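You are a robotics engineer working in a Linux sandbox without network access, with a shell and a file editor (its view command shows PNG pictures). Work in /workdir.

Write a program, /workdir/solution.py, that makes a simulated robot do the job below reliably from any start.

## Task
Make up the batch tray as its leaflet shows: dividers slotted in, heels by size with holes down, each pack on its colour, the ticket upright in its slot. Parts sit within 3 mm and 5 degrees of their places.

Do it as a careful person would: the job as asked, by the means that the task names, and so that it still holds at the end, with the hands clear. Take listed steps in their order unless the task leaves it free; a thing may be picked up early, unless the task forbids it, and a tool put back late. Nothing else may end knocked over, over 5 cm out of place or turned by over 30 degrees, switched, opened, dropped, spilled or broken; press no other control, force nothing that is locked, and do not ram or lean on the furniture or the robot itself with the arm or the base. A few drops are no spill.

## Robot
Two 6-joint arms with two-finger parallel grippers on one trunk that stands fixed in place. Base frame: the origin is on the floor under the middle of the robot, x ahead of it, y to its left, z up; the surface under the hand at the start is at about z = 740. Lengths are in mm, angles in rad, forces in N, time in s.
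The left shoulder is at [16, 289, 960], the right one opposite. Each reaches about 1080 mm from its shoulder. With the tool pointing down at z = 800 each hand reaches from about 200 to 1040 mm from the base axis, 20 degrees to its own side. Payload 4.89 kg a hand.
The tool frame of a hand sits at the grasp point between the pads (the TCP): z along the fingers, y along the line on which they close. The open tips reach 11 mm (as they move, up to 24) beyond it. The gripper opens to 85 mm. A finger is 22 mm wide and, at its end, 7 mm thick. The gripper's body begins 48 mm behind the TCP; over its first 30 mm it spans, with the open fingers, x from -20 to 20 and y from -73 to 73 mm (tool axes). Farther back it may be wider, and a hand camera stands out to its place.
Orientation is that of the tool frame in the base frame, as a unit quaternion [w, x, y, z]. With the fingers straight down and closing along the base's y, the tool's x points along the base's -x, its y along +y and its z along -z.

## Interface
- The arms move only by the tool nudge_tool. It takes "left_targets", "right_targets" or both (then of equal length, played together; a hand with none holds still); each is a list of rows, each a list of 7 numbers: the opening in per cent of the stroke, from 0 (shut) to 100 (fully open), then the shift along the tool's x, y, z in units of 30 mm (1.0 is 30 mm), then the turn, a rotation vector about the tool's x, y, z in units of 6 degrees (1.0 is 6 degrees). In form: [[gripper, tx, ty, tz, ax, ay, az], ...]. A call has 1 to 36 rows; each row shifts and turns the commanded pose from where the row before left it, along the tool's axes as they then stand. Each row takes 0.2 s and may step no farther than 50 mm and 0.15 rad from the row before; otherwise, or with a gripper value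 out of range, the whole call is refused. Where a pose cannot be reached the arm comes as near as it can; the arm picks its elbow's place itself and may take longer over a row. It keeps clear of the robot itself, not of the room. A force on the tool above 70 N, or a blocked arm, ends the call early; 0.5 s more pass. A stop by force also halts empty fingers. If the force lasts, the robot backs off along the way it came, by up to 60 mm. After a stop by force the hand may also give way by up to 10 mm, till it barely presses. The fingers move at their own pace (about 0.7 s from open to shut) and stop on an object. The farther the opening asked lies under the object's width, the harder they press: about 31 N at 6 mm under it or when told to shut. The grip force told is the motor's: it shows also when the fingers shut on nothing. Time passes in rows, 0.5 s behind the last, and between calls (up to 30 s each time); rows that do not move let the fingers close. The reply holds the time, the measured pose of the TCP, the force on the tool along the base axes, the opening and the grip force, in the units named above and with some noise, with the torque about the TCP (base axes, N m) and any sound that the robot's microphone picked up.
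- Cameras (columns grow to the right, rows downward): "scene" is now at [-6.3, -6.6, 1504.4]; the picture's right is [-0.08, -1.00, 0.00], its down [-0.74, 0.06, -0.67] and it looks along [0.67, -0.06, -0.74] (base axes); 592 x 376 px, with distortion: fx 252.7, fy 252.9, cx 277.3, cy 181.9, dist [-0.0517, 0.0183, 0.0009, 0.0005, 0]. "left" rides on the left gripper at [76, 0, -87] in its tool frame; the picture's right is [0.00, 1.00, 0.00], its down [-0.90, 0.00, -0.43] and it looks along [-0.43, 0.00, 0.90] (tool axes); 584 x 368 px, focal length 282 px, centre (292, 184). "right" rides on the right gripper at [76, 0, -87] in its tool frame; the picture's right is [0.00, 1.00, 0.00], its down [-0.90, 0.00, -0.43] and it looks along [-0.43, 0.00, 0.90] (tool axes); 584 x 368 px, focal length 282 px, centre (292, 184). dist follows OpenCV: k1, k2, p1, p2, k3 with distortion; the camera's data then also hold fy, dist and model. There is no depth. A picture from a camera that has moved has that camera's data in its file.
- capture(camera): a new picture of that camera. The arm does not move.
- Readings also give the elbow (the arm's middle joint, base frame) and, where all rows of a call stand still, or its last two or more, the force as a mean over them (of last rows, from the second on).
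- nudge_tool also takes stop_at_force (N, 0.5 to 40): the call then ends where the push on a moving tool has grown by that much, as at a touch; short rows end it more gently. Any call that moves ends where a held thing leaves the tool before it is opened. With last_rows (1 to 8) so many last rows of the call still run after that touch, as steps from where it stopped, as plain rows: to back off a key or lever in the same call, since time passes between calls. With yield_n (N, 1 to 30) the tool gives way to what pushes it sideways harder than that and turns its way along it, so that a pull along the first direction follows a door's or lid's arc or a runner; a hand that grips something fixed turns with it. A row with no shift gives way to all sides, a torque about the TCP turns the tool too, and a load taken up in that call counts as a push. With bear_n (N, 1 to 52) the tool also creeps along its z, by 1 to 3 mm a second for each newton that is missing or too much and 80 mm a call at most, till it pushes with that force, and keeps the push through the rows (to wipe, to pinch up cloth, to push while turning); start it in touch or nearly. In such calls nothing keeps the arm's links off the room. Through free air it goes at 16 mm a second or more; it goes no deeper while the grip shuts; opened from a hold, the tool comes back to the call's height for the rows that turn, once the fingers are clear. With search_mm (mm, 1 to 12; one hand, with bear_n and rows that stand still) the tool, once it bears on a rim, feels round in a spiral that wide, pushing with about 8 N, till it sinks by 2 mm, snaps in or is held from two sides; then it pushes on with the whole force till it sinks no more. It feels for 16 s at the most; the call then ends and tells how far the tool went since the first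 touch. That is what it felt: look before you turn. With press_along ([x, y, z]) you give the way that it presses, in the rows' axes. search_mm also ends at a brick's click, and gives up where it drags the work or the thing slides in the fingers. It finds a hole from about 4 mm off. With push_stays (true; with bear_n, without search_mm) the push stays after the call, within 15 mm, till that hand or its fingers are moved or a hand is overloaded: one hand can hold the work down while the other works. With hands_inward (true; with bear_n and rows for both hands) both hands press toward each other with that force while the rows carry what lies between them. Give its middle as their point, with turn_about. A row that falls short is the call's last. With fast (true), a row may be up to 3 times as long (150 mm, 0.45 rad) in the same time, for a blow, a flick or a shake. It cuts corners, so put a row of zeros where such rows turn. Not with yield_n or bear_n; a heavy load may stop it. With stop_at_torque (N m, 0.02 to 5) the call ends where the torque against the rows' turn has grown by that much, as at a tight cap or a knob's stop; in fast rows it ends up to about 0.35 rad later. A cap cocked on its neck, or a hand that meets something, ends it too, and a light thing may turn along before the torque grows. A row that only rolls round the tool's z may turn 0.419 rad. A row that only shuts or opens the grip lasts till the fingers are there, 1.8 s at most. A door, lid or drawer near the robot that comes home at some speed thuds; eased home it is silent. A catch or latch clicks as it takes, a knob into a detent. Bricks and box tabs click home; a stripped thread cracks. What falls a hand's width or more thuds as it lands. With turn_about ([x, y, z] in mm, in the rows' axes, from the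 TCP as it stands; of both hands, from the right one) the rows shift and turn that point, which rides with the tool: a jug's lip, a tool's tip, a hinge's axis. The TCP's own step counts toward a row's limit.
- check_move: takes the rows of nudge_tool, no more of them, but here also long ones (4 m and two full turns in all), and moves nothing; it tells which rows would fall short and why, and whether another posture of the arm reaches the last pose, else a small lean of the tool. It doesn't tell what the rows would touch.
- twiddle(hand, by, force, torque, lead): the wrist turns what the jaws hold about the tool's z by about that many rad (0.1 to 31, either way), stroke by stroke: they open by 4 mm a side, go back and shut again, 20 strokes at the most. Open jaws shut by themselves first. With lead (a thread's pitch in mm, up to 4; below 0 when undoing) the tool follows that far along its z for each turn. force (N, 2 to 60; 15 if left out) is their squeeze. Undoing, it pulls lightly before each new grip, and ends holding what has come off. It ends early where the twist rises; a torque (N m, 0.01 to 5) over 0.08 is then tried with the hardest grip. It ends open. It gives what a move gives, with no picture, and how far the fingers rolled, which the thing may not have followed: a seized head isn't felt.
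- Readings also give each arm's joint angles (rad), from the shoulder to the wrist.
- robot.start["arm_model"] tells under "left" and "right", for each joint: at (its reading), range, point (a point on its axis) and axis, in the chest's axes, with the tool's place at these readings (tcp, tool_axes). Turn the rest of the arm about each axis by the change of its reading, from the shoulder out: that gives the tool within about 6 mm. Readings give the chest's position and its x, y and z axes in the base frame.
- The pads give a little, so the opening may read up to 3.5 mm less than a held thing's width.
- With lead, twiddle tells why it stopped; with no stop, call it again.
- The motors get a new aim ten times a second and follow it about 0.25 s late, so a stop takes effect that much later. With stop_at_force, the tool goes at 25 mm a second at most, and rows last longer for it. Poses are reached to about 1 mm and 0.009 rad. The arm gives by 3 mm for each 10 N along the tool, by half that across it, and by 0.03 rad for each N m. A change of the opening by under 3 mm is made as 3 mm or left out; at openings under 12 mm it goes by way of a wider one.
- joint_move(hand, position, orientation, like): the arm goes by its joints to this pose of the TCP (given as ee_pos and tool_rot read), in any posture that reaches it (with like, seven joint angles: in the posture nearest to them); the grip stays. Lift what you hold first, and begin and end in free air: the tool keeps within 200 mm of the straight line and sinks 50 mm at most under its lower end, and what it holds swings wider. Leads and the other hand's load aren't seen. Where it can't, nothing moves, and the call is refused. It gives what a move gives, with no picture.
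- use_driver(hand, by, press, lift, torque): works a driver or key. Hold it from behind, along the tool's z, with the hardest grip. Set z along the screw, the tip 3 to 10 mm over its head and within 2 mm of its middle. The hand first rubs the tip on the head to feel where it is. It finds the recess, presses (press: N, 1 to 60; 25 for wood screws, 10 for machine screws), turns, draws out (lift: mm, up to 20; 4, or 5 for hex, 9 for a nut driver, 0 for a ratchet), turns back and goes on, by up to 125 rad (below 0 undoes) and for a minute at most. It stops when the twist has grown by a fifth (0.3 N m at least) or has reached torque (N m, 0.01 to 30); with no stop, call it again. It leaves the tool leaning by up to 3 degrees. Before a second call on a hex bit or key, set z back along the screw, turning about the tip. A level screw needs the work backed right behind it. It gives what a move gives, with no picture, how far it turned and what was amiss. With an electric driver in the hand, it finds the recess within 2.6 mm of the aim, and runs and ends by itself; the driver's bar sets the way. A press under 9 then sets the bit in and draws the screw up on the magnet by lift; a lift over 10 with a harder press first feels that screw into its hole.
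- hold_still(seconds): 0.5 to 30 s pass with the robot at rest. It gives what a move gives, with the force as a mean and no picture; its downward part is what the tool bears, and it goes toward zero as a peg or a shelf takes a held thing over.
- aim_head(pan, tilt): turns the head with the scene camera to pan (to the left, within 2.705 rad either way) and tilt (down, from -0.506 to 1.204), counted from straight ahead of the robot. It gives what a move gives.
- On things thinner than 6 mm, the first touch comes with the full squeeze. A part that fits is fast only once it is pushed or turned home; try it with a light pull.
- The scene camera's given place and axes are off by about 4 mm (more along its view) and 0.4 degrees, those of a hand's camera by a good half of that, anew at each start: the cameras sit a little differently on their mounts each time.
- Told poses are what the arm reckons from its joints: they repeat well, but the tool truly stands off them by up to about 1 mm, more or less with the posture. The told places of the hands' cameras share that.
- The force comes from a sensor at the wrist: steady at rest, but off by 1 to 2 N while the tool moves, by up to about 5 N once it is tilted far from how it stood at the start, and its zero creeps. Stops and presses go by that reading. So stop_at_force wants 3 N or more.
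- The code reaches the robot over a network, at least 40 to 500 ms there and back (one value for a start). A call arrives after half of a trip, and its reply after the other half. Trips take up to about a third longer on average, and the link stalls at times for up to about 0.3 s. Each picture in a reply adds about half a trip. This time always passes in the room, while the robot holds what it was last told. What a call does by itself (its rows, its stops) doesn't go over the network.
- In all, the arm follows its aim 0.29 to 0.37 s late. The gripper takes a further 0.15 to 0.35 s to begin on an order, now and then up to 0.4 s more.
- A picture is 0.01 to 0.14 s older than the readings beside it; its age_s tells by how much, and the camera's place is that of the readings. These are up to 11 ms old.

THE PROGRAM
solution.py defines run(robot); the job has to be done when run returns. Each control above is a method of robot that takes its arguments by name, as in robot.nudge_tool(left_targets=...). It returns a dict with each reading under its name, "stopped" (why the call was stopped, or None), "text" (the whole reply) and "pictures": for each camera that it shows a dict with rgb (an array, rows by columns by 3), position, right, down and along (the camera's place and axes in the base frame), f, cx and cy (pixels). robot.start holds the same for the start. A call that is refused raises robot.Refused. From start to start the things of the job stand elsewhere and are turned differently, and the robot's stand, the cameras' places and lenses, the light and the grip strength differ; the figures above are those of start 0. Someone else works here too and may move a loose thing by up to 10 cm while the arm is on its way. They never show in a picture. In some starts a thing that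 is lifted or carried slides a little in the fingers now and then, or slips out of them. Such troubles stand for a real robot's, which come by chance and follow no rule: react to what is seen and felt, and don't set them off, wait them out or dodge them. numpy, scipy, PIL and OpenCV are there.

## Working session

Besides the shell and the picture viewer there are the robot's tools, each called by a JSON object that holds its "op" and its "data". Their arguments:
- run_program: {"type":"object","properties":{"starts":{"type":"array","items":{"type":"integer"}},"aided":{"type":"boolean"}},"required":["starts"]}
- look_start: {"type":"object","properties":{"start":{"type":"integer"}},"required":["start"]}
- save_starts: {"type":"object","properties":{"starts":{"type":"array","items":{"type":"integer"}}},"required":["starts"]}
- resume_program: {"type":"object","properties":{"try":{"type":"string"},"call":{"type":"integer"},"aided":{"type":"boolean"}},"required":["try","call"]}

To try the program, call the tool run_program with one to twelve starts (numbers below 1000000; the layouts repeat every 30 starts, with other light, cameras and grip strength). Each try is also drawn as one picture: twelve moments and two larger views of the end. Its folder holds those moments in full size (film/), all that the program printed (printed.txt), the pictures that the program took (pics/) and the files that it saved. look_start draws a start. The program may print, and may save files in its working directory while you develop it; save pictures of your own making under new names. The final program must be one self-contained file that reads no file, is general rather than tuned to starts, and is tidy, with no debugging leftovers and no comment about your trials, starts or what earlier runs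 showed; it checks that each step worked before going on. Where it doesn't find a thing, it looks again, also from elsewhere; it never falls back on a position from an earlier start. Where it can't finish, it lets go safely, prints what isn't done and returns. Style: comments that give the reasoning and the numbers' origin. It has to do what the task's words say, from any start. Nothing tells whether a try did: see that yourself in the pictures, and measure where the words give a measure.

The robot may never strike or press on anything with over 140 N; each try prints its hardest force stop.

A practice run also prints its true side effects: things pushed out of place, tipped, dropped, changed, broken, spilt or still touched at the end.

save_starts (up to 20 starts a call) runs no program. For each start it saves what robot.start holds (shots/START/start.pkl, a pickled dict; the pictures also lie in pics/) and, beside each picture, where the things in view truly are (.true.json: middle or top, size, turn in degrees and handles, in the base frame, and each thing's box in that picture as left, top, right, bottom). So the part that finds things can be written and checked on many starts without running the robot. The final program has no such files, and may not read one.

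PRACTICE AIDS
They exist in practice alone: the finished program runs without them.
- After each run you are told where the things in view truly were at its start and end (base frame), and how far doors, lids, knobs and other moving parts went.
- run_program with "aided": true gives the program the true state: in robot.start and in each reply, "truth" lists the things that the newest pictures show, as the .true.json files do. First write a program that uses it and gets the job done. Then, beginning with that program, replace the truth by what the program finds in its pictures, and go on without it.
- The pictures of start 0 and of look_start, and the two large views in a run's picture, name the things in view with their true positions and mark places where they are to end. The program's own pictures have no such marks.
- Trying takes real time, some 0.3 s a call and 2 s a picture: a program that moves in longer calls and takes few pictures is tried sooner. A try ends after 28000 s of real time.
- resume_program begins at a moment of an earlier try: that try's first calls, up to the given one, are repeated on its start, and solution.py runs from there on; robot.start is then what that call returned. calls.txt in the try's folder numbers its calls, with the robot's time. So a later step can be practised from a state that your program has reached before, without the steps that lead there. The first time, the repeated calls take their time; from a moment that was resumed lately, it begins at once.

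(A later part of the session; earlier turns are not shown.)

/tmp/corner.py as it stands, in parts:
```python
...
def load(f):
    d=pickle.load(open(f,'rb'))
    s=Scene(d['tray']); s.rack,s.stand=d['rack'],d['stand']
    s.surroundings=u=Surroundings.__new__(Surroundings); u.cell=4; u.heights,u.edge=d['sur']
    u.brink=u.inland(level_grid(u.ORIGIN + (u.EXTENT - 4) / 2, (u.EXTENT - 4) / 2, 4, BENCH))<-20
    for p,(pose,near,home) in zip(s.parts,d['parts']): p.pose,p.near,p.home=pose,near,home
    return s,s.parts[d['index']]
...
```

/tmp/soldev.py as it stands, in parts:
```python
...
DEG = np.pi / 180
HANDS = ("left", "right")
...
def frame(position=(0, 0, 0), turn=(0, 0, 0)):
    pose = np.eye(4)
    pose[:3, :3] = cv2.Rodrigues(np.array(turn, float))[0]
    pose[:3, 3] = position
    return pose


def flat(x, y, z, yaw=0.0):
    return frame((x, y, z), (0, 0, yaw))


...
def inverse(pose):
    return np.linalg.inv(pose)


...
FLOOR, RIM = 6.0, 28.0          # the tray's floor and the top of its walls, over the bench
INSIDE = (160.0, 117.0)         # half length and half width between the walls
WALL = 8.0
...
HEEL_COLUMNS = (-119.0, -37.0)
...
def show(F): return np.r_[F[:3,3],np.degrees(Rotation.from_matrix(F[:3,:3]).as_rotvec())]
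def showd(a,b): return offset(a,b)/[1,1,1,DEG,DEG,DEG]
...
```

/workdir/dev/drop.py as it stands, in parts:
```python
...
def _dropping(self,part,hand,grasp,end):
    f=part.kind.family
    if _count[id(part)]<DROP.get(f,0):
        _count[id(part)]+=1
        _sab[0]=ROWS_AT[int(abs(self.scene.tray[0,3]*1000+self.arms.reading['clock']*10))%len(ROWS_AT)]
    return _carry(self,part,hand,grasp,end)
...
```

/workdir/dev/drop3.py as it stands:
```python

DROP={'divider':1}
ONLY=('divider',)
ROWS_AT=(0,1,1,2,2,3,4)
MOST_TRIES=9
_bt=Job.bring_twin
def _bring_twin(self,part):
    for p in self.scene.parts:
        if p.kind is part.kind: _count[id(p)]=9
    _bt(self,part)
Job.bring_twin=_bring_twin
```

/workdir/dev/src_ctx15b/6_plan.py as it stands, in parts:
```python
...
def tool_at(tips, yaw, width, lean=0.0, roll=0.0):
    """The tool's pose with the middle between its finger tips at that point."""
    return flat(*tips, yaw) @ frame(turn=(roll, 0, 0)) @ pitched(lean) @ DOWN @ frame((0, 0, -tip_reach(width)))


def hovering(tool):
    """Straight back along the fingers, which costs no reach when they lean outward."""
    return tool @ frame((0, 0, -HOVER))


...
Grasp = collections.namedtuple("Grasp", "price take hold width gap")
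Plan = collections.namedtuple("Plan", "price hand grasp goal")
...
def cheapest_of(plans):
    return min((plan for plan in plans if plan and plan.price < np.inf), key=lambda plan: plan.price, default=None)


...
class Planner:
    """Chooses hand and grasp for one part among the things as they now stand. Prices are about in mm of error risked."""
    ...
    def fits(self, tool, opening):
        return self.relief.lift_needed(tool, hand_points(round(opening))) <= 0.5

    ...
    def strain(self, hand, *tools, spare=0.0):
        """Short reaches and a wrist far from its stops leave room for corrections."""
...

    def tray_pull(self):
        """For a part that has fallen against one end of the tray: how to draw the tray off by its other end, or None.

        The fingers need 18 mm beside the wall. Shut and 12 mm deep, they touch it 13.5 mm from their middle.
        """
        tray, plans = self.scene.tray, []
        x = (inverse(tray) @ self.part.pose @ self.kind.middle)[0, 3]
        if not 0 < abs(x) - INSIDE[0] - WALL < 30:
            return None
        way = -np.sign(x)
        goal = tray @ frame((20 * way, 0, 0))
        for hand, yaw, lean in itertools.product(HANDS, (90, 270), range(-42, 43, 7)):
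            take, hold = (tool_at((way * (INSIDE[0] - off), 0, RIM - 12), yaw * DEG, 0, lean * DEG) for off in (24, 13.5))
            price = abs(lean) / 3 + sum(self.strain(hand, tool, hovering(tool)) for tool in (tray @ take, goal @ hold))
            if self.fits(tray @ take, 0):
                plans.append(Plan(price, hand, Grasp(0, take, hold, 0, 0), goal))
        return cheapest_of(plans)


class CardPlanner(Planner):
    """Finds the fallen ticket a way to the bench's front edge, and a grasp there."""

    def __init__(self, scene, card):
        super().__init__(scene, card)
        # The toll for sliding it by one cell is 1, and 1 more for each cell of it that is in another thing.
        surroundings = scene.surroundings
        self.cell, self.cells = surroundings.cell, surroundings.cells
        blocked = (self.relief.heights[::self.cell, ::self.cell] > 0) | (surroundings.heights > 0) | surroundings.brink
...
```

{"op": "run_program", "data": {"starts": [3030,3033,3034,3036,3039,3043,3045,3047], "aided": true}}

```text
start 3030: the program ran to its end; ended at 672 s after 221 calls; force stops 0; side effects: none; picture: runs/080_start3030/film.png
truly, at the start (base frame, mm): wooden batch tray middle [651.0, -49.0, 754.0], turned -91.0 degrees; small bare heel middle [510.0, -474.0, 748.0], turned -98.0 degrees; small bare heel middle [734.0, 363.0, 748.0], turned 123.0 degrees; banded pack of grey covers middle [558.0, -315.0, 751.0], turned -101.0 degrees; medium bare heel middle [517.0, 378.0, 749.0], turned 51.0 degrees; medium bare heel middle [597.0, -457.0, 749.0], turned 116.0 degrees; banded pack of white covers middle [850.0, -297.0, 751.0], turned -16.0 degrees; large bare heel middle [702.0, -458.0, 751.0], turned 8.0 degrees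; large bare heel middle [601.0, 346.0, 751.0], turned 88.0 degrees; banded pack of red covers middle [707.0, -313.0, 751.0], turned -106.0 degrees; long divider middle [690.0, 260.0, 757.0], turned -12.0 degrees; short divider middle [678.0, 201.0, 757.0], turned -12.0 degrees; long divider middle [684.0, 230.0, 757.0], turned -12.0 degrees; short divider middle [671.0, 172.0, 757.0], turned -12.0 degrees; yellow batch ticket middle [825.0, 22.0, 775.0], turned -95.0 degrees; divider rack middle [681.0, 216.0, 747.0], turned -102.0 degrees
truly, at the end (base frame, mm): wooden batch tray middle [650.0, -67.0, 754.0], turned -91.0 degrees; small bare heel middle [510.0, -474.0, 748.0], turned -98.0 degrees; small bare heel middle [734.0, 363.0, 748.0], turned 123.0 degrees; banded pack of grey covers middle [558.0, -315.0, 751.0], turned -101.0 degrees; medium bare heel middle [517.0, 378.0, 749.0], turned 51.0 degrees; medium bare heel middle [597.0, -457.0, 749.0], turned 116.0 degrees; banded pack of white covers middle [850.0, -297.0, 751.0], turned -16.0 degrees; large bare heel middle [702.0, -458.0, 751.0], turned 8.0 degrees; large bare heel middle [601.0, 346.0, 751.0], turned 88.0 degrees; banded pack of red covers middle [707.0, -313.0, 751.0], turned -106.0 degrees; long divider middle [604.0, -66.0, 757.0], turned -90.0 degrees; short divider middle [643.0, -71.0, 757.0], turned 179.0 degrees; long divider middle [682.0, -67.0, 757.0], turned -90.0 degrees; short divider middle [644.0, 11.0, 757.0], turned 179.0 degrees; yellow batch ticket middle [825.0, 22.0, 775.0], turned -95.0 degrees; address label middle [703.0, 485.0, 815.0], turned -90.0 degrees
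Trying again, as the part has left the fingers.
Trying again, as the part has left the fingers.
Trying again, as the part has left the fingers.
Trying again, as the part has left the fingers.
The tray is made up, and every part was seen in its place.

start 3033: the program ran to its end; ended at 491 s after 178 calls; force stops 0; side effects: none; picture: runs/080_start3033/film.png
truly, at the start (base frame, mm): wooden batch tray middle [632.0, 52.0, 754.0], turned -90.0 degrees; small bare heel middle [540.0, -433.0, 748.0], turned -35.0 degrees; small bare heel middle [830.0, 427.0, 748.0], turned 67.0 degrees; banded pack of grey covers middle [495.0, -282.0, 751.0], turned 114.0 degrees; medium bare heel middle [520.0, 455.0, 749.0], turned -133.0 degrees; medium bare heel middle [675.0, -427.0, 749.0], turned 66.0 degrees; banded pack of white covers middle [954.0, -183.0, 751.0], turned 70.0 degrees; large bare heel middle [849.0, -282.0, 751.0], turned -2.0 degrees; large bare heel middle [611.0, 480.0, 751.0], turned 83.0 degrees; banded pack of red covers middle [709.0, -253.0, 751.0], turned -82.0 degrees; long divider middle [631.0, 356.0, 757.0], turned -2.0 degrees; short divider middle [629.0, 296.0, 757.0], turned -2.0 degrees; long divider middle [630.0, 326.0, 757.0], turned -2.0 degrees; short divider middle [627.0, 266.0, 757.0], turned -2.0 degrees; yellow batch ticket middle [812.0, 141.0, 775.0], turned -84.0 degrees; divider rack middle [629.0, 311.0, 747.0], turned -92.0 degrees
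truly, at the end (base frame, mm): wooden batch tray middle [631.0, 49.0, 754.0], turned -90.0 degrees; small bare heel middle [540.0, -433.0, 748.0], turned -35.0 degrees; small bare heel middle [830.0, 427.0, 748.0], turned 67.0 degrees; banded pack of grey covers middle [495.0, -282.0, 751.0], turned 114.0 degrees; medium bare heel middle [520.0, 455.0, 749.0], turned -133.0 degrees; medium bare heel middle [675.0, -427.0, 749.0], turned 66.0 degrees; banded pack of white covers middle [954.0, -183.0, 751.0], turned 70.0 degrees; large bare heel middle [849.0, -282.0, 751.0], turned -2.0 degrees; large bare heel middle [611.0, 480.0, 751.0], turned 83.0 degrees; banded pack of red covers middle [709.0, -253.0, 751.0], turned -82.0 degrees; long divider middle [585.0, 49.0, 757.0], turned -90.0 degrees; short divider middle [625.0, 45.0, 757.0], turned -180.0 degrees; long divider middle [663.0, 49.0, 757.0], turned -90.0 degrees; short divider middle [624.0, 127.0, 757.0], turned 0.0 degrees; yellow batch ticket middle [812.0, 141.0, 775.0], turned -84.0 degrees; star nut middle [513.0, -650.0, 749.0], turned -90.0 degrees
Trying again, as the part has left the fingers.
Trying again, as the part has left the fingers.
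Trying again, as the part has left the fingers.
Trying again, as the part has left the fingers.
The tray is made up, and every part was seen in its place.

start 3034: the program ran to its end; ended at 510 s after 172 calls; force stops 0; side effects: none; picture: runs/080_start3034/film.png
truly, at the start (base frame, mm): wooden batch tray middle [657.0, -60.0, 754.0], turned -90.0 degrees; small bare heel middle [555.0, -516.0, 748.0], turned -100.0 degrees; small bare heel middle [849.0, 308.0, 748.0], turned -7.0 degrees; banded pack of grey covers middle [517.0, -400.0, 751.0], turned 105.0 degrees; medium bare heel middle [525.0, 355.0, 749.0], turned 112.0 degrees; medium bare heel middle [633.0, -514.0, 749.0], turned 130.0 degrees; banded pack of white covers middle [806.0, -289.0, 751.0], turned 15.0 degrees; large bare heel middle [743.0, -409.0, 751.0], turned 91.0 degrees; large bare heel middle [657.0, 343.0, 751.0], turned -134.0 degrees; banded pack of red covers middle [643.0, -321.0, 751.0], turned -65.0 degrees; long divider middle [683.0, 256.0, 757.0], turned 3.0 degrees; short divider middle [686.0, 196.0, 757.0], turned 3.0 degrees; long divider middle [685.0, 226.0, 757.0], turned 3.0 degrees; short divider middle [688.0, 166.0, 757.0], turned 3.0 degrees; yellow batch ticket middle [844.0, -52.0, 775.0], turned -59.0 degrees; divider rack middle [686.0, 211.0, 747.0], turned -87.0 degrees
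truly, at the end (base frame, mm): wooden batch tray middle [656.0, -61.0, 754.0], turned -90.0 degrees; small bare heel middle [555.0, -516.0, 748.0], turned -100.0 degrees; small bare heel middle [849.0, 308.0, 748.0], turned -7.0 degrees; banded pack of grey covers middle [517.0, -400.0, 751.0], turned 105.0 degrees; medium bare heel middle [525.0, 355.0, 749.0], turned 112.0 degrees; medium bare heel middle [633.0, -514.0, 749.0], turned 130.0 degrees; banded pack of white covers middle [806.0, -289.0, 751.0], turned 15.0 degrees; large bare heel middle [743.0, -409.0, 751.0], turned 91.0 degrees; large bare heel middle [657.0, 343.0, 751.0], turned -134.0 degrees; banded pack of red covers middle [643.0, -321.0, 751.0], turned -65.0 degrees; long divider middle [610.0, -61.0, 757.0], turned -90.0 degrees; short divider middle [649.0, -65.0, 757.0], turned 0.0 degrees; long divider middle [688.0, -61.0, 757.0], turned -90.0 degrees; short divider middle [649.0, 17.0, 757.0], turned 180.0 degrees; yellow batch ticket middle [844.0, -52.0, 775.0], turned -59.0 degrees; address label middle [703.0, 485.0, 815.0], turned -90.0 degrees
Trying again, as the part has left the fingers.
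Trying again, as the part has left the fingers.
Trying again, as the part has left the fingers.
Trying again, as the part has left the fingers.
The tray is made up, and every part was seen in its place.

start 3036: the program ran to its end; ended at 557 s after 200 calls; force stops 0; side effects: none; picture: runs/080_start3036/film.png
truly, at the start (base frame, mm): wooden batch tray middle [782.0, -2.0, 754.0], turned -86.0 degrees; small bare heel middle [654.0, -310.0, 748.0], turned -157.0 degrees; small bare heel middle [914.0, 420.0, 748.0], turned 156.0 degrees; banded pack of grey covers middle [729.0, -289.0, 751.0], turned 95.0 degrees; medium bare heel middle [701.0, 416.0, 749.0], turned 91.0 degrees; medium bare heel middle [684.0, -437.0, 749.0], turned 26.0 degrees; banded pack of white covers middle [956.0, -289.0, 751.0], turned 145.0 degrees; large bare heel middle [972.0, -418.0, 751.0], turned -55.0 degrees; large bare heel middle [814.0, 407.0, 751.0], turned -66.0 degrees; banded pack of red covers middle [830.0, -284.0, 751.0], turned -77.0 degrees; long divider middle [828.0, 306.0, 757.0], turned -1.0 degrees; short divider middle [827.0, 246.0, 757.0], turned -1.0 degrees; long divider middle [828.0, 276.0, 757.0], turned -1.0 degrees; short divider middle [826.0, 216.0, 757.0], turned -1.0 degrees; yellow batch ticket middle [975.0, 53.0, 775.0], turned -110.0 degrees; divider rack middle [827.0, 261.0, 747.0], turned -91.0 degrees
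truly, at the end (base frame, mm): wooden batch tray middle [780.0, -1.0, 754.0], turned -86.0 degrees; small bare heel middle [654.0, -310.0, 748.0], turned -157.0 degrees; small bare heel middle [914.0, 420.0, 748.0], turned 156.0 degrees; banded pack of grey covers middle [729.0, -289.0, 751.0], turned 95.0 degrees; medium bare heel middle [701.0, 416.0, 749.0], turned 91.0 degrees; medium bare heel middle [684.0, -437.0, 749.0], turned 26.0 degrees; banded pack of white covers middle [956.0, -289.0, 751.0], turned 145.0 degrees; large bare heel middle [972.0, -418.0, 751.0], turned -55.0 degrees; large bare heel middle [814.0, 407.0, 751.0], turned -66.0 degrees; banded pack of red covers middle [830.0, -284.0, 751.0], turned -77.0 degrees; long divider middle [734.0, -4.0, 757.0], turned -86.0 degrees; short divider middle [773.0, -5.0, 757.0], turned 4.0 degrees; long divider middle [812.0, 2.0, 757.0], turned -86.0 degrees; short divider middle [768.0, 77.0, 757.0], turned -176.0 degrees; yellow batch ticket middle [975.0, 53.0, 775.0], turned -110.0 degrees; star nut middle [663.0, -700.0, 749.0], turned -90.0 degrees
Trying again, as the part has left the fingers.
Trying again, as the part has left the fingers.
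Trying again, as the part has left the fingers.
Trying again, as the part has left the fingers.
The short divider did not go in.
The tray is made up, and every part was seen in its place.

start 3039: the program ran to its end; ended at 540 s after 174 calls; force stops 0; side effects: none; picture: runs/080_start3039/film.png
truly, at the start (base frame, mm): wooden batch tray middle [757.0, 40.0, 754.0], turned -90.0 degrees; small bare heel middle [664.0, -380.0, 748.0], turned -4.0 degrees; small bare heel middle [905.0, 465.0, 748.0], turned -172.0 degrees; banded pack of grey covers middle [582.0, 93.0, 751.0], turned -88.0 degrees; medium bare heel middle [663.0, 529.0, 749.0], turned 180.0 degrees; medium bare heel middle [856.0, -337.0, 749.0], turned 87.0 degrees; banded pack of white covers middle [988.0, -287.0, 751.0], turned -166.0 degrees; large bare heel middle [783.0, -339.0, 751.0], turned 101.0 degrees; large bare heel middle [670.0, 353.0, 751.0], turned -6.0 degrees; banded pack of red covers middle [786.0, -214.0, 751.0], turned 7.0 degrees; long divider middle [880.0, 353.0, 757.0], turned -6.0 degrees; short divider middle [874.0, 293.0, 757.0], turned -6.0 degrees; long divider middle [877.0, 323.0, 757.0], turned -6.0 degrees; short divider middle [871.0, 264.0, 757.0], turned -6.0 degrees; yellow batch ticket middle [954.0, 37.0, 775.0], turned -92.0 degrees; divider rack middle [876.0, 308.0, 747.0], turned -96.0 degrees
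truly, at the end (base frame, mm): wooden batch tray middle [756.0, 41.0, 754.0], turned -90.0 degrees; small bare heel middle [664.0, -380.0, 748.0], turned -4.0 degrees; small bare heel middle [905.0, 465.0, 748.0], turned -172.0 degrees; banded pack of grey covers middle [582.0, 93.0, 751.0], turned -88.0 degrees; medium bare heel middle [663.0, 529.0, 749.0], turned 180.0 degrees; medium bare heel middle [856.0, -337.0, 749.0], turned 87.0 degrees; banded pack of white covers middle [988.0, -287.0, 751.0], turned -166.0 degrees; large bare heel middle [783.0, -339.0, 751.0], turned 101.0 degrees; large bare heel middle [670.0, 353.0, 751.0], turned -6.0 degrees; banded pack of red covers middle [786.0, -214.0, 751.0], turned 7.0 degrees; long divider middle [710.0, 41.0, 757.0], turned -90.0 degrees; short divider middle [749.0, 37.0, 757.0], turned 0.0 degrees; long divider middle [788.0, 41.0, 757.0], turned -90.0 degrees; short divider middle [749.0, 119.0, 757.0], turned 0.0 degrees; yellow batch ticket middle [954.0, 37.0, 775.0], turned -92.0 degrees; star nut middle [613.0, -650.0, 749.0], turned -90.0 degrees
Trying again, as the part has left the fingers.
Trying again, as the part has left the fingers.
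Trying again, as the part has left the fingers.
Trying again, as the part has left the fingers.
The tray is made up, and every part was seen in its place.

start 3043: the program ran to its end; ended at 633 s after 207 calls; force stops 0; side effects: none; picture: runs/080_start3043/film.png
truly, at the start (base frame, mm): wooden batch tray middle [633.0, -43.0, 754.0], turned -94.0 degrees; small bare heel middle [586.0, -506.0, 748.0], turned 161.0 degrees; small bare heel middle [705.0, 340.0, 748.0], turned -87.0 degrees; banded pack of grey covers middle [545.0, -312.0, 751.0], turned -98.0 degrees; medium bare heel middle [500.0, 307.0, 749.0], turned 118.0 degrees; medium bare heel middle [704.0, -500.0, 749.0], turned -140.0 degrees; banded pack of white covers middle [883.0, -317.0, 751.0], turned 149.0 degrees; large bare heel middle [831.0, -424.0, 751.0], turned 22.0 degrees; large bare heel middle [593.0, 311.0, 751.0], turned -157.0 degrees; banded pack of red covers middle [667.0, -343.0, 751.0], turned -106.0 degrees; long divider middle [655.0, 250.0, 757.0], turned 0.0 degrees; short divider middle [655.0, 190.0, 757.0], turned 0.0 degrees; long divider middle [655.0, 220.0, 757.0], turned 0.0 degrees; short divider middle [655.0, 160.0, 757.0], turned 0.0 degrees; yellow batch ticket middle [824.0, 11.0, 775.0], turned -87.0 degrees; divider rack middle [655.0, 205.0, 747.0], turned -90.0 degrees
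truly, at the end (base frame, mm): wooden batch tray middle [632.0, -44.0, 754.0], turned -94.0 degrees; small bare heel middle [586.0, -506.0, 748.0], turned 161.0 degrees; small bare heel middle [705.0, 340.0, 748.0], turned -87.0 degrees; banded pack of grey covers middle [545.0, -312.0, 751.0], turned -98.0 degrees; medium bare heel middle [500.0, 307.0, 750.0], turned 118.0 degrees; medium bare heel middle [704.0, -500.0, 749.0], turned -140.0 degrees; banded pack of white covers middle [883.0, -317.0, 751.0], turned 149.0 degrees; large bare heel middle [831.0, -424.0, 751.0], turned 22.0 degrees; large bare heel middle [593.0, 311.0, 751.0], turned -157.0 degrees; banded pack of red covers middle [667.0, -343.0, 751.0], turned -106.0 degrees; long divider middle [586.0, -41.0, 757.0], turned -94.0 degrees; short divider middle [625.0, -48.0, 757.0], turned 176.0 degrees; long divider middle [664.0, -47.0, 757.0], turned -94.0 degrees; short divider middle [630.0, 34.0, 757.0], turned 176.0 degrees; yellow batch ticket middle [824.0, 11.0, 775.0], turned -87.0 degrees; address label middle [703.0, 485.0, 815.0], turned -90.0 degrees
Trying again, as the part has left the fingers.
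Trying again, as the fingers did not get hold of the long divider.
Trying again, as the fingers did not get hold of the long divider.
Trying again, as the part has left the fingers.
Trying again, as the part has left the fingers.
Trying again, as the part has left the fingers.
The tray is made up, and every part was seen in its place.

start 3045: the program ran to its end; ended at 534 s after 187 calls; force stops 0; side effects: none; picture: runs/080_start3045/film.png
truly, at the start (base frame, mm): wooden batch tray middle [717.0, -66.0, 754.0], turned -80.0 degrees; small bare heel middle [604.0, -464.0, 748.0], turned 86.0 degrees; small bare heel middle [925.0, 359.0, 748.0], turned 95.0 degrees; banded pack of grey covers middle [665.0, -379.0, 751.0], turned 177.0 degrees; medium bare heel middle [605.0, 241.0, 749.0], turned 89.0 degrees; medium bare heel middle [677.0, -513.0, 749.0], turned -49.0 degrees; banded pack of white covers middle [1006.0, -334.0, 751.0], turned -30.0 degrees; large bare heel middle [863.0, -510.0, 751.0], turned -104.0 degrees; large bare heel middle [718.0, 403.0, 751.0], turned 147.0 degrees; banded pack of red covers middle [801.0, -374.0, 751.0], turned 67.0 degrees; long divider middle [816.0, 242.0, 757.0], turned -2.0 degrees; short divider middle [814.0, 182.0, 757.0], turned -2.0 degrees; long divider middle [815.0, 212.0, 757.0], turned -2.0 degrees; short divider middle [813.0, 152.0, 757.0], turned -2.0 degrees; yellow batch ticket middle [929.0, 5.0, 775.0], turned -88.0 degrees; feed plate middle [710.0, -610.0, 761.0], turned 0.0 degrees
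truly, at the end (base frame, mm): wooden batch tray middle [716.0, -66.0, 754.0], turned -80.0 degrees; small bare heel middle [604.0, -464.0, 748.0], turned 86.0 degrees; small bare heel middle [925.0, 359.0, 748.0], turned 95.0 degrees; banded pack of grey covers middle [665.0, -379.0, 751.0], turned 177.0 degrees; medium bare heel middle [605.0, 241.0, 749.0], turned 89.0 degrees; medium bare heel middle [677.0, -513.0, 749.0], turned -49.0 degrees; banded pack of white covers middle [1006.0, -334.0, 751.0], turned -30.0 degrees; large bare heel middle [863.0, -510.0, 751.0], turned -104.0 degrees; large bare heel middle [718.0, 403.0, 751.0], turned 147.0 degrees; banded pack of red covers middle [801.0, -374.0, 751.0], turned 67.0 degrees; long divider middle [671.0, -75.0, 757.0], turned -80.0 degrees; short divider middle [710.0, -72.0, 757.0], turned -170.0 degrees; long divider middle [747.0, -61.0, 757.0], turned -80.0 degrees; short divider middle [695.0, 9.0, 757.0], turned -170.0 degrees; yellow batch ticket middle [929.0, 5.0, 775.0], turned -88.0 degrees; feed plate middle [710.0, -610.0, 761.0], turned 0.0 degrees
Trying again, as the part has left the fingers.
The long divider did not go in.
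Trying again, as the part has left the fingers.
Trying again, as the part has left the fingers.
Trying again, as the part has left the fingers.
The tray is made up, and every part was seen in its place.

start 3047: the program ran to its end; ended at 537 s after 184 calls; force stops 0; side effects: none; picture: runs/080_start3047/film.png
truly, at the start (base frame, mm): wooden batch tray middle [673.0, 78.0, 754.0], turned 1.0 degrees; small bare heel middle [639.0, -435.0, 748.0], turned 94.0 degrees; small bare heel middle [876.0, 414.0, 748.0], turned -65.0 degrees; banded pack of grey covers middle [570.0, -260.0, 751.0], turned -19.0 degrees; medium bare heel middle [542.0, 484.0, 749.0], turned 146.0 degrees; medium bare heel middle [693.0, -363.0, 749.0], turned 23.0 degrees; banded pack of white covers middle [905.0, -179.0, 751.0], turned -163.0 degrees; large bare heel middle [864.0, -314.0, 751.0], turned -72.0 degrees; large bare heel middle [669.0, 478.0, 751.0], turned -141.0 degrees; banded pack of red covers middle [704.0, -154.0, 751.0], turned -74.0 degrees; long divider middle [688.0, 341.0, 757.0], turned -2.0 degrees; short divider middle [686.0, 281.0, 757.0], turned -2.0 degrees; long divider middle [687.0, 311.0, 757.0], turned -2.0 degrees; short divider middle [686.0, 251.0, 757.0], turned -2.0 degrees; yellow batch ticket middle [880.0, 140.0, 775.0], turned -90.0 degrees; feed plate middle [660.0, -510.0, 761.0], turned 0.0 degrees
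truly, at the end (base frame, mm): wooden batch tray middle [672.0, 77.0, 754.0], turned 1.0 degrees; small bare heel middle [639.0, -435.0, 748.0], turned 94.0 degrees; small bare heel middle [876.0, 414.0, 748.0], turned -65.0 degrees; banded pack of grey covers middle [570.0, -260.0, 751.0], turned -19.0 degrees; medium bare heel middle [542.0, 484.0, 749.0], turned 146.0 degrees; medium bare heel middle [693.0, -363.0, 749.0], turned 23.0 degrees; banded pack of white covers middle [905.0, -179.0, 751.0], turned -163.0 degrees; large bare heel middle [864.0, -314.0, 751.0], turned -72.0 degrees; large bare heel middle [669.0, 478.0, 751.0], turned -141.0 degrees; banded pack of red covers middle [704.0, -154.0, 751.0], turned -74.0 degrees; long divider middle [673.0, 31.0, 757.0], turned 1.0 degrees; short divider middle [675.0, 69.0, 757.0], turned 91.0 degrees; long divider middle [671.0, 109.0, 757.0], turned 1.0 degrees; short divider middle [594.0, 68.0, 757.0], turned 91.0 degrees; yellow batch ticket middle [880.0, 140.0, 775.0], turned -90.0 degrees; star nut middle [563.0, -650.0, 749.0], turned -90.0 degrees
Trying again, as the part has left the fingers.
Trying again, as the part has left the fingers.
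Trying again, as the part has left the fingers.
Trying again, as the part has left the fingers.
The tray is made up, and every part was seen in its place.
```

```bash
cd /workdir && dev/d.sh 080 3030 300; dev/d.sh 080 3047 300; python3 - <<'E'
s=open('src/6_plan.py').read()
i=s.index('    def tray_pull(self):'); j=s.index('class CardPlanner')
s=s[:i]+'''    def tray_pull(self):
        """For a part that has fallen against the tray's outside: how to draw the tray off by the opposite wall, or None.

        The fingers need 18 mm beside a wall. Shut and 12 mm deep, they touch it 13.5 mm from their middle.
        """
        tray, plans = self.scene.tray, []
        middle = (inverse(tray) @ self.part.pose @ self.kind.middle)[:2, 3]
        gaps = np.abs(middle) - INSIDE - WALL
        axis = gaps.argmax()
        if not 0 < gaps[axis] < 30:
            return None
        way = -np.sign(middle[axis]) * np.eye(3)[axis]
        goal, wall = tray @ frame(20 * way), way * INSIDE[axis] + (axis * HEEL_COLUMNS[1], 0, RIM - 12)     # between the ribs
        for hand, yaw, lean in itertools.product(HANDS, ((90, 270), (0, 180))[axis], range(-42, 43, 7)):
            take, hold = (tool_at(wall - off * way, yaw * DEG, 0, lean * DEG) for off in (24, 13.5))
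            price = abs(lean) / 3 + sum(self.strain(hand, tool, hovering(tool)) for tool in (tray @ take, goal @ hold))
            if self.fits(tray @ take, 0):
                plans.append(Plan(price, hand, Grasp(0, take, hold, 0, 0), goal))
        return cheapest_of(plans)


'''+s[j:]
open('src/6_plan.py','w').write(s)
E
./build.sh; cp solution.py /tmp/soldev.py; cat > /tmp/c2.py <<'E'
from corner import *
import glob
f=sorted(glob.glob('/workdir/runs/080_start3047/s*.pkl'))[-1]
for x,y,yaw in ((0,130,0),(0,-130,0),(173,0,90),(-173,0,90),(0,0,0),(0,170,0)):
    s,p=load(f); p.pose=s.tray@flat(x,y,0,yaw*DEG)
    pl=Planner(s,p).tray_pull()
    print((x,y), pl and (pl.hand,round(pl.price,1),show(pl.grasp.hold),showd(s.tray,pl.goal)[:2]))
E
cd /tmp && python3 c2.py; cd /workdir; sed 's/f=part.kind.family/f=part.kind.name/' dev/drop.py >> solution.py && cat dev/drop3.py >> solution.py && printf "\nDROP={'short':2}\nROWS_AT=(1,2,2)\n" >> solution.py
```

```text
== 080_start3030
long drop1: u0.44 t0.91 (-0.2 -0.1 0.8 y-0.0 t90) |  Relay-l 14.8 seat0.0 DONE
long drop3: u0.53 t0.91 (-0.7 -1.6 -0.8 y0.1 t104) |  Relay-l 15.8 seat-0.4 DONE
short drop1: u0.91 (0.3 0.2 0. y-179.9 t0) |  Plan-l 5.3 seat-0.1 DONE
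short drop3: u0.29 t0.62 u0.3 t0.5 u0.23 t0.78 (0.1 0.1 -0.7 y-179.8 t96) |  u0.33 t0.9 (0.6 -0.7 0.1 y-179.7 t96) |  Relay-l 19.7 seat-1.1 DONE
FINAL [] [0.2 0.4 0.5 0.4]
== 080_start3047
long drop3: u0.84 (0.3 0.7 0. y-0.3 t0) |  Plan-l 3.9 seat-0.5 DONE
long drop0: u0.61 t0.81 (0.3 -0.9 -0.3 y-0.4 t59) |  Relay-l 22.5 seat1.7 DONE
short drop1: u0.97 (0.5 0.6 0. y-0.4 t0) |  Plan-l 4.6 seat-0.2 DONE
short drop1: u0.33 t0.91 (0.7 -0.2 -0.2 y0.4 t90) |  Relay-l 11.7 seat0.0 DONE
FINAL [] [0.1 0.  0.2 0.4]
2467 solution.py
(0, 130) ('right', np.float64(4.3), array([ -37.  , -103.5 ,   40.24,    0.  ,  180.  ,    0.  ]), array([  0., -20.]))
(0, -130) ('left', np.float64(3.7), array([-37.  , 103.5 ,  40.24,   0.  , 180.  ,   0.  ]), array([ 0., 20.]))
(173, 0) ('left', np.float64(4.4), array([-146.5 ,    0.  ,   40.24,  127.28,  127.28,   -0.  ]), array([-20.,   0.]))
(-173, 0) ('left', np.float64(6.2), array([146.5 ,   0.  ,  40.24, 127.28, 127.28,  -0.  ]), array([20.,  0.]))
(0, 0) None
(0, 170) None
```

{"op": "run_program", "data": {"starts": [3047,3017,3051,3058], "aided": true}}

```text
start 3047: the program ran to its end; ended at 769 s after 280 calls; force stops 0; side effects: none; picture: runs/081_start3047/film.png
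truly, at the start (base frame, mm): wooden batch tray middle [673.0, 78.0, 754.0], turned 1.0 degrees; small bare heel middle [639.0, -435.0, 748.0], turned 94.0 degrees; small bare heel middle [876.0, 414.0, 748.0], turned -65.0 degrees; banded pack of grey covers middle [570.0, -260.0, 751.0], turned -19.0 degrees; medium bare heel middle [542.0, 484.0, 749.0], turned 146.0 degrees; medium bare heel middle [693.0, -363.0, 749.0], turned 23.0 degrees; banded pack of white covers middle [905.0, -179.0, 751.0], turned -163.0 degrees; large bare heel middle [864.0, -314.0, 751.0], turned -72.0 degrees; large bare heel middle [669.0, 478.0, 751.0], turned -141.0 degrees; banded pack of red covers middle [704.0, -154.0, 751.0], turned -74.0 degrees; long divider middle [688.0, 341.0, 757.0], turned -2.0 degrees; short divider middle [686.0, 281.0, 757.0], turned -2.0 degrees; long divider middle [687.0, 311.0, 757.0], turned -2.0 degrees; short divider middle [686.0, 251.0, 757.0], turned -2.0 degrees; yellow batch ticket middle [880.0, 140.0, 775.0], turned -90.0 degrees; feed plate middle [660.0, -510.0, 761.0], turned 0.0 degrees
truly, at the end (base frame, mm): wooden batch tray middle [671.0, 82.0, 754.0], turned 1.0 degrees; small bare heel middle [639.0, -435.0, 748.0], turned 94.0 degrees; small bare heel middle [876.0, 414.0, 748.0], turned -65.0 degrees; banded pack of grey covers middle [570.0, -260.0, 751.0], turned -19.0 degrees; medium bare heel middle [542.0, 484.0, 749.0], turned 146.0 degrees; medium bare heel middle [693.0, -363.0, 749.0], turned 23.0 degrees; banded pack of white covers middle [905.0, -179.0, 751.0], turned -163.0 degrees; large bare heel middle [864.0, -314.0, 751.0], turned -72.0 degrees; large bare heel middle [669.0, 478.0, 751.0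], turned -141.0 degrees; banded pack of red covers middle [704.0, -154.0, 751.0], turned -74.0 degrees; long divider middle [671.0, 36.0, 757.0], turned 1.0 degrees; short divider middle [687.0, 282.0, 757.0], turned -1.0 degrees; long divider middle [670.0, 113.0, 757.0], turned 1.0 degrees; short divider middle [686.0, 252.0, 757.0], turned -1.0 degrees; yellow batch ticket middle [880.0, 140.0, 775.0], turned -90.0 degrees; star nut middle [563.0, -650.0, 749.0], turned -90.0 degrees
Trying again, as the part has left the fingers.
Trying again, as the part has left the fingers.
The short divider did not go in.
The short divider did not go in.
The short divider did not go in.
The short divider did not go in.
The short divider did not go in.
The short divider did not go in.
The short divider did not go in.
Stopped, as the short divider would not go into its place. Not done: short divider, short divider.

start 3017: the program ran to its end; ended at 642 s after 253 calls; force stops 0; side effects: none; picture: runs/081_start3017/film.png
truly, at the start (base frame, mm): wooden batch tray middle [673.0, 78.0, 754.0], turned 1.0 degrees; small bare heel middle [639.0, -435.0, 748.0], turned 94.0 degrees; small bare heel middle [876.0, 414.0, 748.0], turned -65.0 degrees; banded pack of grey covers middle [570.0, -260.0, 751.0], turned -19.0 degrees; medium bare heel middle [542.0, 484.0, 749.0], turned 146.0 degrees; medium bare heel middle [693.0, -363.0, 749.0], turned 23.0 degrees; banded pack of white covers middle [905.0, -179.0, 751.0], turned -163.0 degrees; large bare heel middle [864.0, -314.0, 751.0], turned -72.0 degrees; large bare heel middle [669.0, 478.0, 751.0], turned -141.0 degrees; banded pack of red covers middle [704.0, -154.0, 751.0], turned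 -74.0 degrees; long divider middle [688.0, 341.0, 757.0], turned -2.0 degrees; short divider middle [686.0, 281.0, 757.0], turned -2.0 degrees; long divider middle [687.0, 311.0, 757.0], turned -2.0 degrees; short divider middle [686.0, 251.0, 757.0], turned -2.0 degrees; yellow batch ticket middle [880.0, 140.0, 775.0], turned -90.0 degrees; feed plate middle [660.0, -510.0, 761.0], turned 0.0 degrees
truly, at the end (base frame, mm): wooden batch tray middle [670.0, 81.0, 754.0], turned 1.0 degrees; small bare heel middle [639.0, -435.0, 748.0], turned 94.0 degrees; small bare heel middle [876.0, 414.0, 748.0], turned -65.0 degrees; banded pack of grey covers middle [570.0, -260.0, 751.0], turned -19.0 degrees; medium bare heel middle [542.0, 484.0, 749.0], turned 146.0 degrees; medium bare heel middle [693.0, -363.0, 749.0], turned 23.0 degrees; banded pack of white covers middle [905.0, -179.0, 751.0], turned -163.0 degrees; large bare heel middle [864.0, -314.0, 751.0], turned -72.0 degrees; large bare heel middle [669.0, 478.0, 751.0], turned -141.0 degrees; banded pack of red covers middle [704.0, -154.0, 751.0], turned -74.0 degrees; long divider middle [670.0, 35.0, 757.0], turned 1.0 degrees; short divider middle [686.0, 282.0, 757.0], turned -2.0 degrees; long divider middle [669.0, 113.0, 757.0], turned 1.0 degrees; short divider middle [686.0, 253.0, 757.0], turned -2.0 degrees; yellow batch ticket middle [880.0, 140.0, 775.0], turned -90.0 degrees; star nut middle [563.0, -650.0, 749.0], turned -90.0 degrees
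Trying again, as the part has left the fingers.
Trying again, as the part has left the fingers.
Trying again, as the part has left the fingers.
The short divider did not go in.
The short divider did not go in.
The short divider did not go in.
The short divider did not go in.
The short divider did not go in.
Stopped, as the short divider would not go into its place. Not done: short divider, short divider.

start 3051: the program ran to its end; ended at 556 s after 204 calls; force stops 0; side effects: none; picture: runs/081_start3051/film.png
truly, at the start (base frame, mm): wooden batch tray middle [777.0, 115.0, 754.0], turned -90.0 degrees; small bare heel middle [670.0, -368.0, 748.0], turned -94.0 degrees; small bare heel middle [884.0, 485.0, 748.0], turned -121.0 degrees; banded pack of grey covers middle [697.0, -191.0, 751.0], turned -99.0 degrees; medium bare heel middle [666.0, 516.0, 749.0], turned 136.0 degrees; medium bare heel middle [811.0, -333.0, 749.0], turned -165.0 degrees; banded pack of white covers middle [964.0, -221.0, 751.0], turned 27.0 degrees; large bare heel middle [990.0, -328.0, 751.0], turned 40.0 degrees; large bare heel middle [776.0, 462.0, 751.0], turned 41.0 degrees; banded pack of red covers middle [821.0, -191.0, 751.0], turned -99.0 degrees; long divider middle [805.0, 400.0, 757.0], turned 0.0 degrees; short divider middle [805.0, 340.0, 757.0], turned 0.0 degrees; long divider middle [805.0, 370.0, 757.0], turned 0.0 degrees; short divider middle [805.0, 310.0, 757.0], turned 0.0 degrees; yellow batch ticket middle [951.0, 156.0, 775.0], turned -87.0 degrees; divider rack middle [805.0, 355.0, 747.0], turned -90.0 degrees
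truly, at the end (base frame, mm): wooden batch tray middle [776.0, 82.0, 754.0], turned -89.0 degrees; small bare heel middle [670.0, -368.0, 748.0], turned -94.0 degrees; small bare heel middle [884.0, 485.0, 748.0], turned -121.0 degrees; banded pack of grey covers middle [697.0, -191.0, 751.0], turned -99.0 degrees; medium bare heel middle [666.0, 516.0, 749.0], turned 136.0 degrees; medium bare heel middle [811.0, -333.0, 749.0], turned -165.0 degrees; banded pack of white covers middle [964.0, -221.0, 751.0], turned 27.0 degrees; large bare heel middle [990.0, -328.0, 751.0], turned 40.0 degrees; large bare heel middle [776.0, 462.0, 751.0], turned 41.0 degrees; banded pack of red covers middle [821.0, -191.0, 751.0], turned -99.0 degrees; long divider middle [731.0, 81.0, 757.0], turned -89.0 degrees; short divider middle [769.0, 78.0, 757.0], turned 1.0 degrees; long divider middle [808.0, 82.0, 757.0], turned -89.0 degrees; short divider middle [768.0, 160.0, 757.0], turned 1.0 degrees; yellow batch ticket middle [951.0, 156.0, 775.0], turned -87.0 degrees; star nut middle [663.0, -600.0, 749.0], turned -90.0 degrees
Trying again, as the part has left the fingers.
Trying again, as the part has left the fingers.
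Trying again, as the part has left the fingers.
Trying again, as the part has left the fingers.
The tray is made up, and every part was seen in its place.

start 3058: the program ran to its end; ended at 459 s after 196 calls; force stops 0; side effects: none; picture: runs/081_start3058/film.png
truly, at the start (base frame, mm): wooden batch tray middle [726.0, -103.0, 754.0], turned -92.0 degrees; small bare heel middle [612.0, -478.0, 748.0], turned -90.0 degrees; small bare heel middle [972.0, 285.0, 748.0], turned 9.0 degrees; banded pack of grey covers middle [617.0, -359.0, 751.0], turned -92.0 degrees; medium bare heel middle [702.0, 260.0, 749.0], turned -8.0 degrees; medium bare heel middle [725.0, -548.0, 749.0], turned -17.0 degrees; banded pack of white covers middle [1014.0, -340.0, 751.0], turned 135.0 degrees; large bare heel middle [834.0, -521.0, 751.0], turned -89.0 degrees; large bare heel middle [694.0, 342.0, 751.0], turned -20.0 degrees; banded pack of red covers middle [805.0, -385.0, 751.0], turned -40.0 degrees; long divider middle [796.0, 192.0, 757.0], turned 3.0 degrees; short divider middle [799.0, 133.0, 757.0], turned 3.0 degrees; long divider middle [798.0, 162.0, 757.0], turned 3.0 degrees; short divider middle [801.0, 103.0, 757.0], turned 3.0 degrees; yellow batch ticket middle [920.0, 37.0, 775.0], turned -106.0 degrees; feed plate middle [710.0, -660.0, 761.0], turned 0.0 degrees
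truly, at the end (base frame, mm): wooden batch tray middle [725.0, -101.0, 754.0], turned -92.0 degrees; small bare heel middle [612.0, -478.0, 748.0], turned -90.0 degrees; small bare heel middle [972.0, 285.0, 748.0], turned 9.0 degrees; banded pack of grey covers middle [617.0, -359.0, 751.0], turned -92.0 degrees; medium bare heel middle [702.0, 260.0, 749.0], turned -8.0 degrees; medium bare heel middle [725.0, -548.0, 749.0], turned -17.0 degrees; banded pack of white covers middle [1014.0, -340.0, 751.0], turned 135.0 degrees; large bare heel middle [834.0, -521.0, 751.0], turned -89.0 degrees; large bare heel middle [694.0, 342.0, 751.0], turned -20.0 degrees; banded pack of red covers middle [805.0, -385.0, 751.0], turned -40.0 degrees; long divider middle [679.0, -100.0, 757.0], turned -92.0 degrees; short divider middle [718.0, -105.0, 757.0], turned 178.0 degrees; long divider middle [757.0, -103.0, 757.0], turned -92.0 degrees; short divider middle [722.0, -23.0, 757.0], turned -2.0 degrees; yellow batch ticket middle [920.0, 37.0, 775.0], turned -106.0 degrees
Trying again, as the part has left the fingers.
Trying again, as the part has left the fingers.
Trying again, as the part has left the fingers.
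Trying again, as the part has left the fingers.
The short divider did not go in.
The tray is made up, and every part was seen in its place.
```

```bash
cd /workdir && cp dev/solution_075.py solution.py; for r in 081_start3047 081_start3017 080_start3047; do echo == $r; grep -E "^(short|long) div|plan |held|end in|at wall|level|seated|DONE|DROP" runs/$r/log.txt | awk '/^(short|long)/{printf "\n%s %s",$1,$3; next} /plan /{printf " %s g%s to %s %s %s %s %s",$3,$7,$9,$10,$11,$12,$13; next} {gsub(/TRUE-est|  +/," "); printf " |%s",$0}' | cut -c1-260; echo; done
```

```text
== 081_start3047

long t=102.6 left g0.0 to [ 0. 39. 6. 0.] | held   [0.5 0.3 0.3] yaw -0.1 tilt 0 | end in 0.6 [0.0, 0.2, 0.1] | at wall False 2.2 [1.7, 0.2, 0.0] | level False [-0.1, 0.3, -0.5] [-0.04, -0.05, 0.02] | seated -0.1 [-0.1, 0.1, 0.8] | DONE long divider [ 0. -0.14
long t=143.5 left g0.0 to [ 0. -39. 6. -0.] | held   [-0.6 0.1 -0.2] yaw 0.5 tilt 0 | end in 0.7 [0.3, 0.4, -0.3] | at wall True 0.9 [0.0, 0.4, -0.4] | level False [0.0, 0.0, -0.1] [-0.01, 0.01, 0.0] | seated -0.0 [0.4, 0.1, 0.2] | DONE long divider [-0. 0.43 
short t=182.3 left g0.0 to [-78. 0. 6. 90.]  | EMULATED DROP at row 2
short t=213.0 left g0.0 to [-78. 0. 6. 90.]  | EMULATED DROP at row 2
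short t=272.2 left g0.0 to [-78. 0. 6. 90.]  | held   [ 1.3 -0.4 -0.5] yaw -0.1 tilt 179 | end in 0.2 [0.4, 0.1, 0.3] | at wall True 0.5 [-0.1, 0.1, 0.0] | level True [0.2, -0.7, 0.7] [0.04, 0.02, -0.01] | seated 13.2 [-0.3, -0.7, -0.4] | seated 0.8 [0.8, -0.1
short t=365.8 left g0.0 to [-78. 0. 6. 90.]  | held   [-1.4 0.6 0.2] yaw -179.5 tilt 180 | end in 0.6 [0.1, 0.5, 0.3] | at wall False 2.2 [0.3, -0.8, 0.1] | level True [-0.3, -0.3, 1.0] [0.03, -0.04, 0.0] | seated 10.3 [0.1, 0.1, 0.3] | seated -0.3 [0.0, 0.2, 
short t=432.1 left g0.0 to [-78. -0. 6. 90.]  | held   [-1. -0.2 0.2] yaw 179.9 tilt 180 | end in 0.3 [-0.3, 0.3, 0.3] | at wall False 2.2 [0.2, 0.3, -0.3] | level True [-0.7, 0.3, 0.6] [-0.01, -0.07, -0.02] | seated 11.6 [0.2, 0.1, 0.0] | seated -0.4 [0.6, 0.
short t=498.2 left g0.0 to [-78. 0. 6. 90.]  | held   [ 2.6 -0.3 0.3] yaw -0.1 tilt 180 | end in 0.8 [0.1, 0.5, 0.3] | at wall True 0.2 [0.1, -0.3, 0.4] | level True [0.1, 0.2, 1.0] [0.0, 0.01, -0.02] | seated 10.3 [0.0, 0.2, 1.2] | seated -0.4 [-0.1, 0.3, 0.1
short t=564.3 left g0.0 to [-78. 0. 6. 90.]  | held   [-1.4 -0.5 1. ] yaw -180.0 tilt 180 | end in 0.7 [0.3, -0.2, 0.8] | at wall False 2.2 [0.4, -0.1, 0.0] | level True [0.1, 0.3, 0.4] [-0.04, 0.02, 0.0] | seated 10.5 [0.4, 0.4, 1.0] | seated -0.3 [0.1, 0.2, 
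short t=631.2 left g0.0 to [-78. 0. 6. 90.]  | held   [ 1.4 -0.1 0.8] yaw 0.1 tilt 180 | end in 0.9 [0.1, -0.4, 0.0] | at wall False 2.2 [0.3, -2.2, 0.4] | level True [-0.4, 0.0, 0.1] [0.01, -0.1, -0.06] | seated 10.5 [-0.5, -0.1, 0.9] | seated -0.2 [0.1, 0.1,
short t=697.3 left g0.0 to [-78. -0. 6. 90.]  | held   [-2.4 0.8 -0.1] yaw 179.9 tilt 180 | end in 0.2 [-0.2, 0.1, 0.0] | at wall False 2.2 [0.0, 0.1, 0.3] | level True [0.1, 0.2, 1.1] [0.0, 0.03, -0.01] | seated 12.7 [-0.3, 0.3, 1.3] | seated -0.5 [-0.1, 0.1,

== 081_start3017

long t=75.2 left g0.0 to [ 0. 39. 6. 0.] | held   [-0.2 0.9 1.3] yaw -0.4 tilt 0 | end in 0.5 [0.7, -1.2, -0.1] | at wall False 2.2 [2.8, -0.9, 0.1] | level False [-0.3, -0.6, -0.3] [0.06, -0.03, 0.02] | seated -0.1 [-0.4, -0.4, 0.6] | DONE long divider [-0. 0
long t=113.2 left g0.0 to [ 0. -39. 6. 0.] | held   [-0.7 0.2 0.9] yaw -0.5 tilt 0 | end in 0.9 [-0.1, -0.5, 0.3] | at wall True -0.2 [0.1, -0.5, -0.7] | level False [-0.2, 0.4, -0.6] [-0.04, -0.02, 0.0] | seated -0.5 [-0.1, 0.5, 0.0] | DONE long divider [-0. 
short t=149.1 left g0.0 to [-78. -0. 6. 90.]  | #69 t=161.9 stopped: stopped in row 4 (left hand): the held thing left the tool; the commanded pose is now the measured one []
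short t=172.8 left g0.0 to [-78. -0. 6. 90.]  | EMULATED DROP at row 2
short t=202.3
short t=274.4 left g0.0 to [-78. -0. 6. 90.]  | EMULATED DROP at row 2
short t=330.8 left g0.0 to [-78. -0. 6. 90.]  | held   [-1.7 0.7 0. ] yaw 179.5 tilt 180 | end in 0.6 [-0.6, -0.1, 0.4] | at wall False 2.2 [0.0, 0.0, 0.1] | level True [-0.2, 0.0, 0.8] [-0.03, 0.01, 0.01] | seated 12.8 [-0.9, -0.6, 0.4] | held   [-1.6 0.3 0.6
short t=392.5 left g0.0 to [-78. -0. 6. 90.]  | held   [-0.1 -0.2 0.4] yaw 179.5 tilt 180 | end in 0.4 [-0.7, 0.2, 0.1] | at wall True 1.0 [-0.5, -0.3, 0.3] | level True [-0.8, -0.6, 0.8] [0.09, -0.08, 0.01] | seated 10.5 [-0.4, -0.3, 0.5] | held   [ 0.3 -0.2 
short t=454.4 left g0.0 to [-78. 0. 6. 90.]  | held   [-0.8 0.3 0.1] yaw -0.5 tilt 180 | end in 0.8 [0.0, 0.3, 0.1] | at wall False 2.2 [-0.2, -1.8, 0.5] | level True [-0.1, 0.0, 0.9] [-0.05, 0.01, 0.01] | seated 10.7 [-0.2, -0.1, 0.8] | seated 0.0 [-0.3, 0.0,
short t=515.5 left g0.0 to [-78. -0. 6. 90.]  | held   [-0.7 0.1 0. ] yaw 179.5 tilt 179 | end in 0.8 [0.9, 0.2, 0.1] | at wall False 2.2 [0.4, -1.5, -0.5] | level True [-0.5, 0.1, 0.4] [0.0, -0.06, 0.01] | seated 11.4 [-0.1, -0.6, 0.4] | seated 0.0 [0.3, -0.3
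short t=576.2 left g0.0 to [-78. 0. 6. 90.]  | held   [1.6 0.2 0.1] yaw 0.1 tilt 180 | end in 0.8 [0.3, 0.1, -0.2] | at wall True 0.7 [0.5, -0.3, 0.8] | level True [-0.3, -0.2, 0.1] [0.01, -0.03, 0.01] | seated 11.4 [0.5, -0.4, 0.4] | seated 0.3 [0.3, -0.2, 0.

== 080_start3047

long t=105.6 left g0.0 to [ 0. 39. 6. 0.] | EMULATED DROP at row 3
long t=138.1 left g0.0 to [ 0. 39. 6. 0.] | held   [-0.6 0.5 0.4] yaw -0.1 tilt 0 | end in 0.5 [0.1, 0.5, -0.2] | at wall True 0.1 [0.1, 0.3, -0.3] | level False [-0.3, 0.2, 0.0] [-0.03, -0.06, 0.01] | seated -0.5 [-0.1, 0.3, -0.1] | DONE long divider [-0. 0.0
long t=179.1 left g0.0 to [ 0. -39. 6. 0.] | EMULATED DROP at row 0
long t=208.6 left g15.5 to [-94.06 -60.1 182.22 -1.32]  | held   [ 0.4 -0.4 -1.4] yaw -0.1 tilt 0 | end in 0.4 [0.4, -0.2, -0.7] | at wall False 2.2 [3.0, -0.4, -0.4] | level False [-0.6, 0.0, -0.3] [0.0, -0.09, 0.03] | seated 1.7 [-0.3, 0.1, 0.1] | DONE long 
short t=305.4 left g0.0 to [-78. 0. 6. 90.]  | EMULATED DROP at row 1
short t=340.0 left g0.0 to [-78. 0. 6. 90.]  | held   [-0.1 -0.1 -0.2] yaw 0.4 tilt 0 | end in 1.0 [0.4, 0.2, -0.1] | at wall False 2.2 [0.0, 0.2, 0.0] | level False [0.7, 0.5, 0.0] [-0.06, 0.09, -0.03] | seated -0.2 [0.1, 0.4, 0.7] | DONE short divider [ 0. -
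short t=383.8 left g0.0 to [ 4. 0. 6. 90.] | EMULATED DROP at row 1
short t=415.1 left g3.9 to [-92.69 -60.09 182.22 -1.19]  | held   [-0.8 -0.7 0.3] yaw -0.1 tilt 0 | end in 1.0 [0.3, 0.5, -0.2] | at wall False 2.2 [0.3, 2.9, -0.6] | level False [0.2, 0.9, -0.5] [-0.1, 0.0, 0.05] | seated 0.0 [-0.2, -0.1, 0.5] | DONE short di
```

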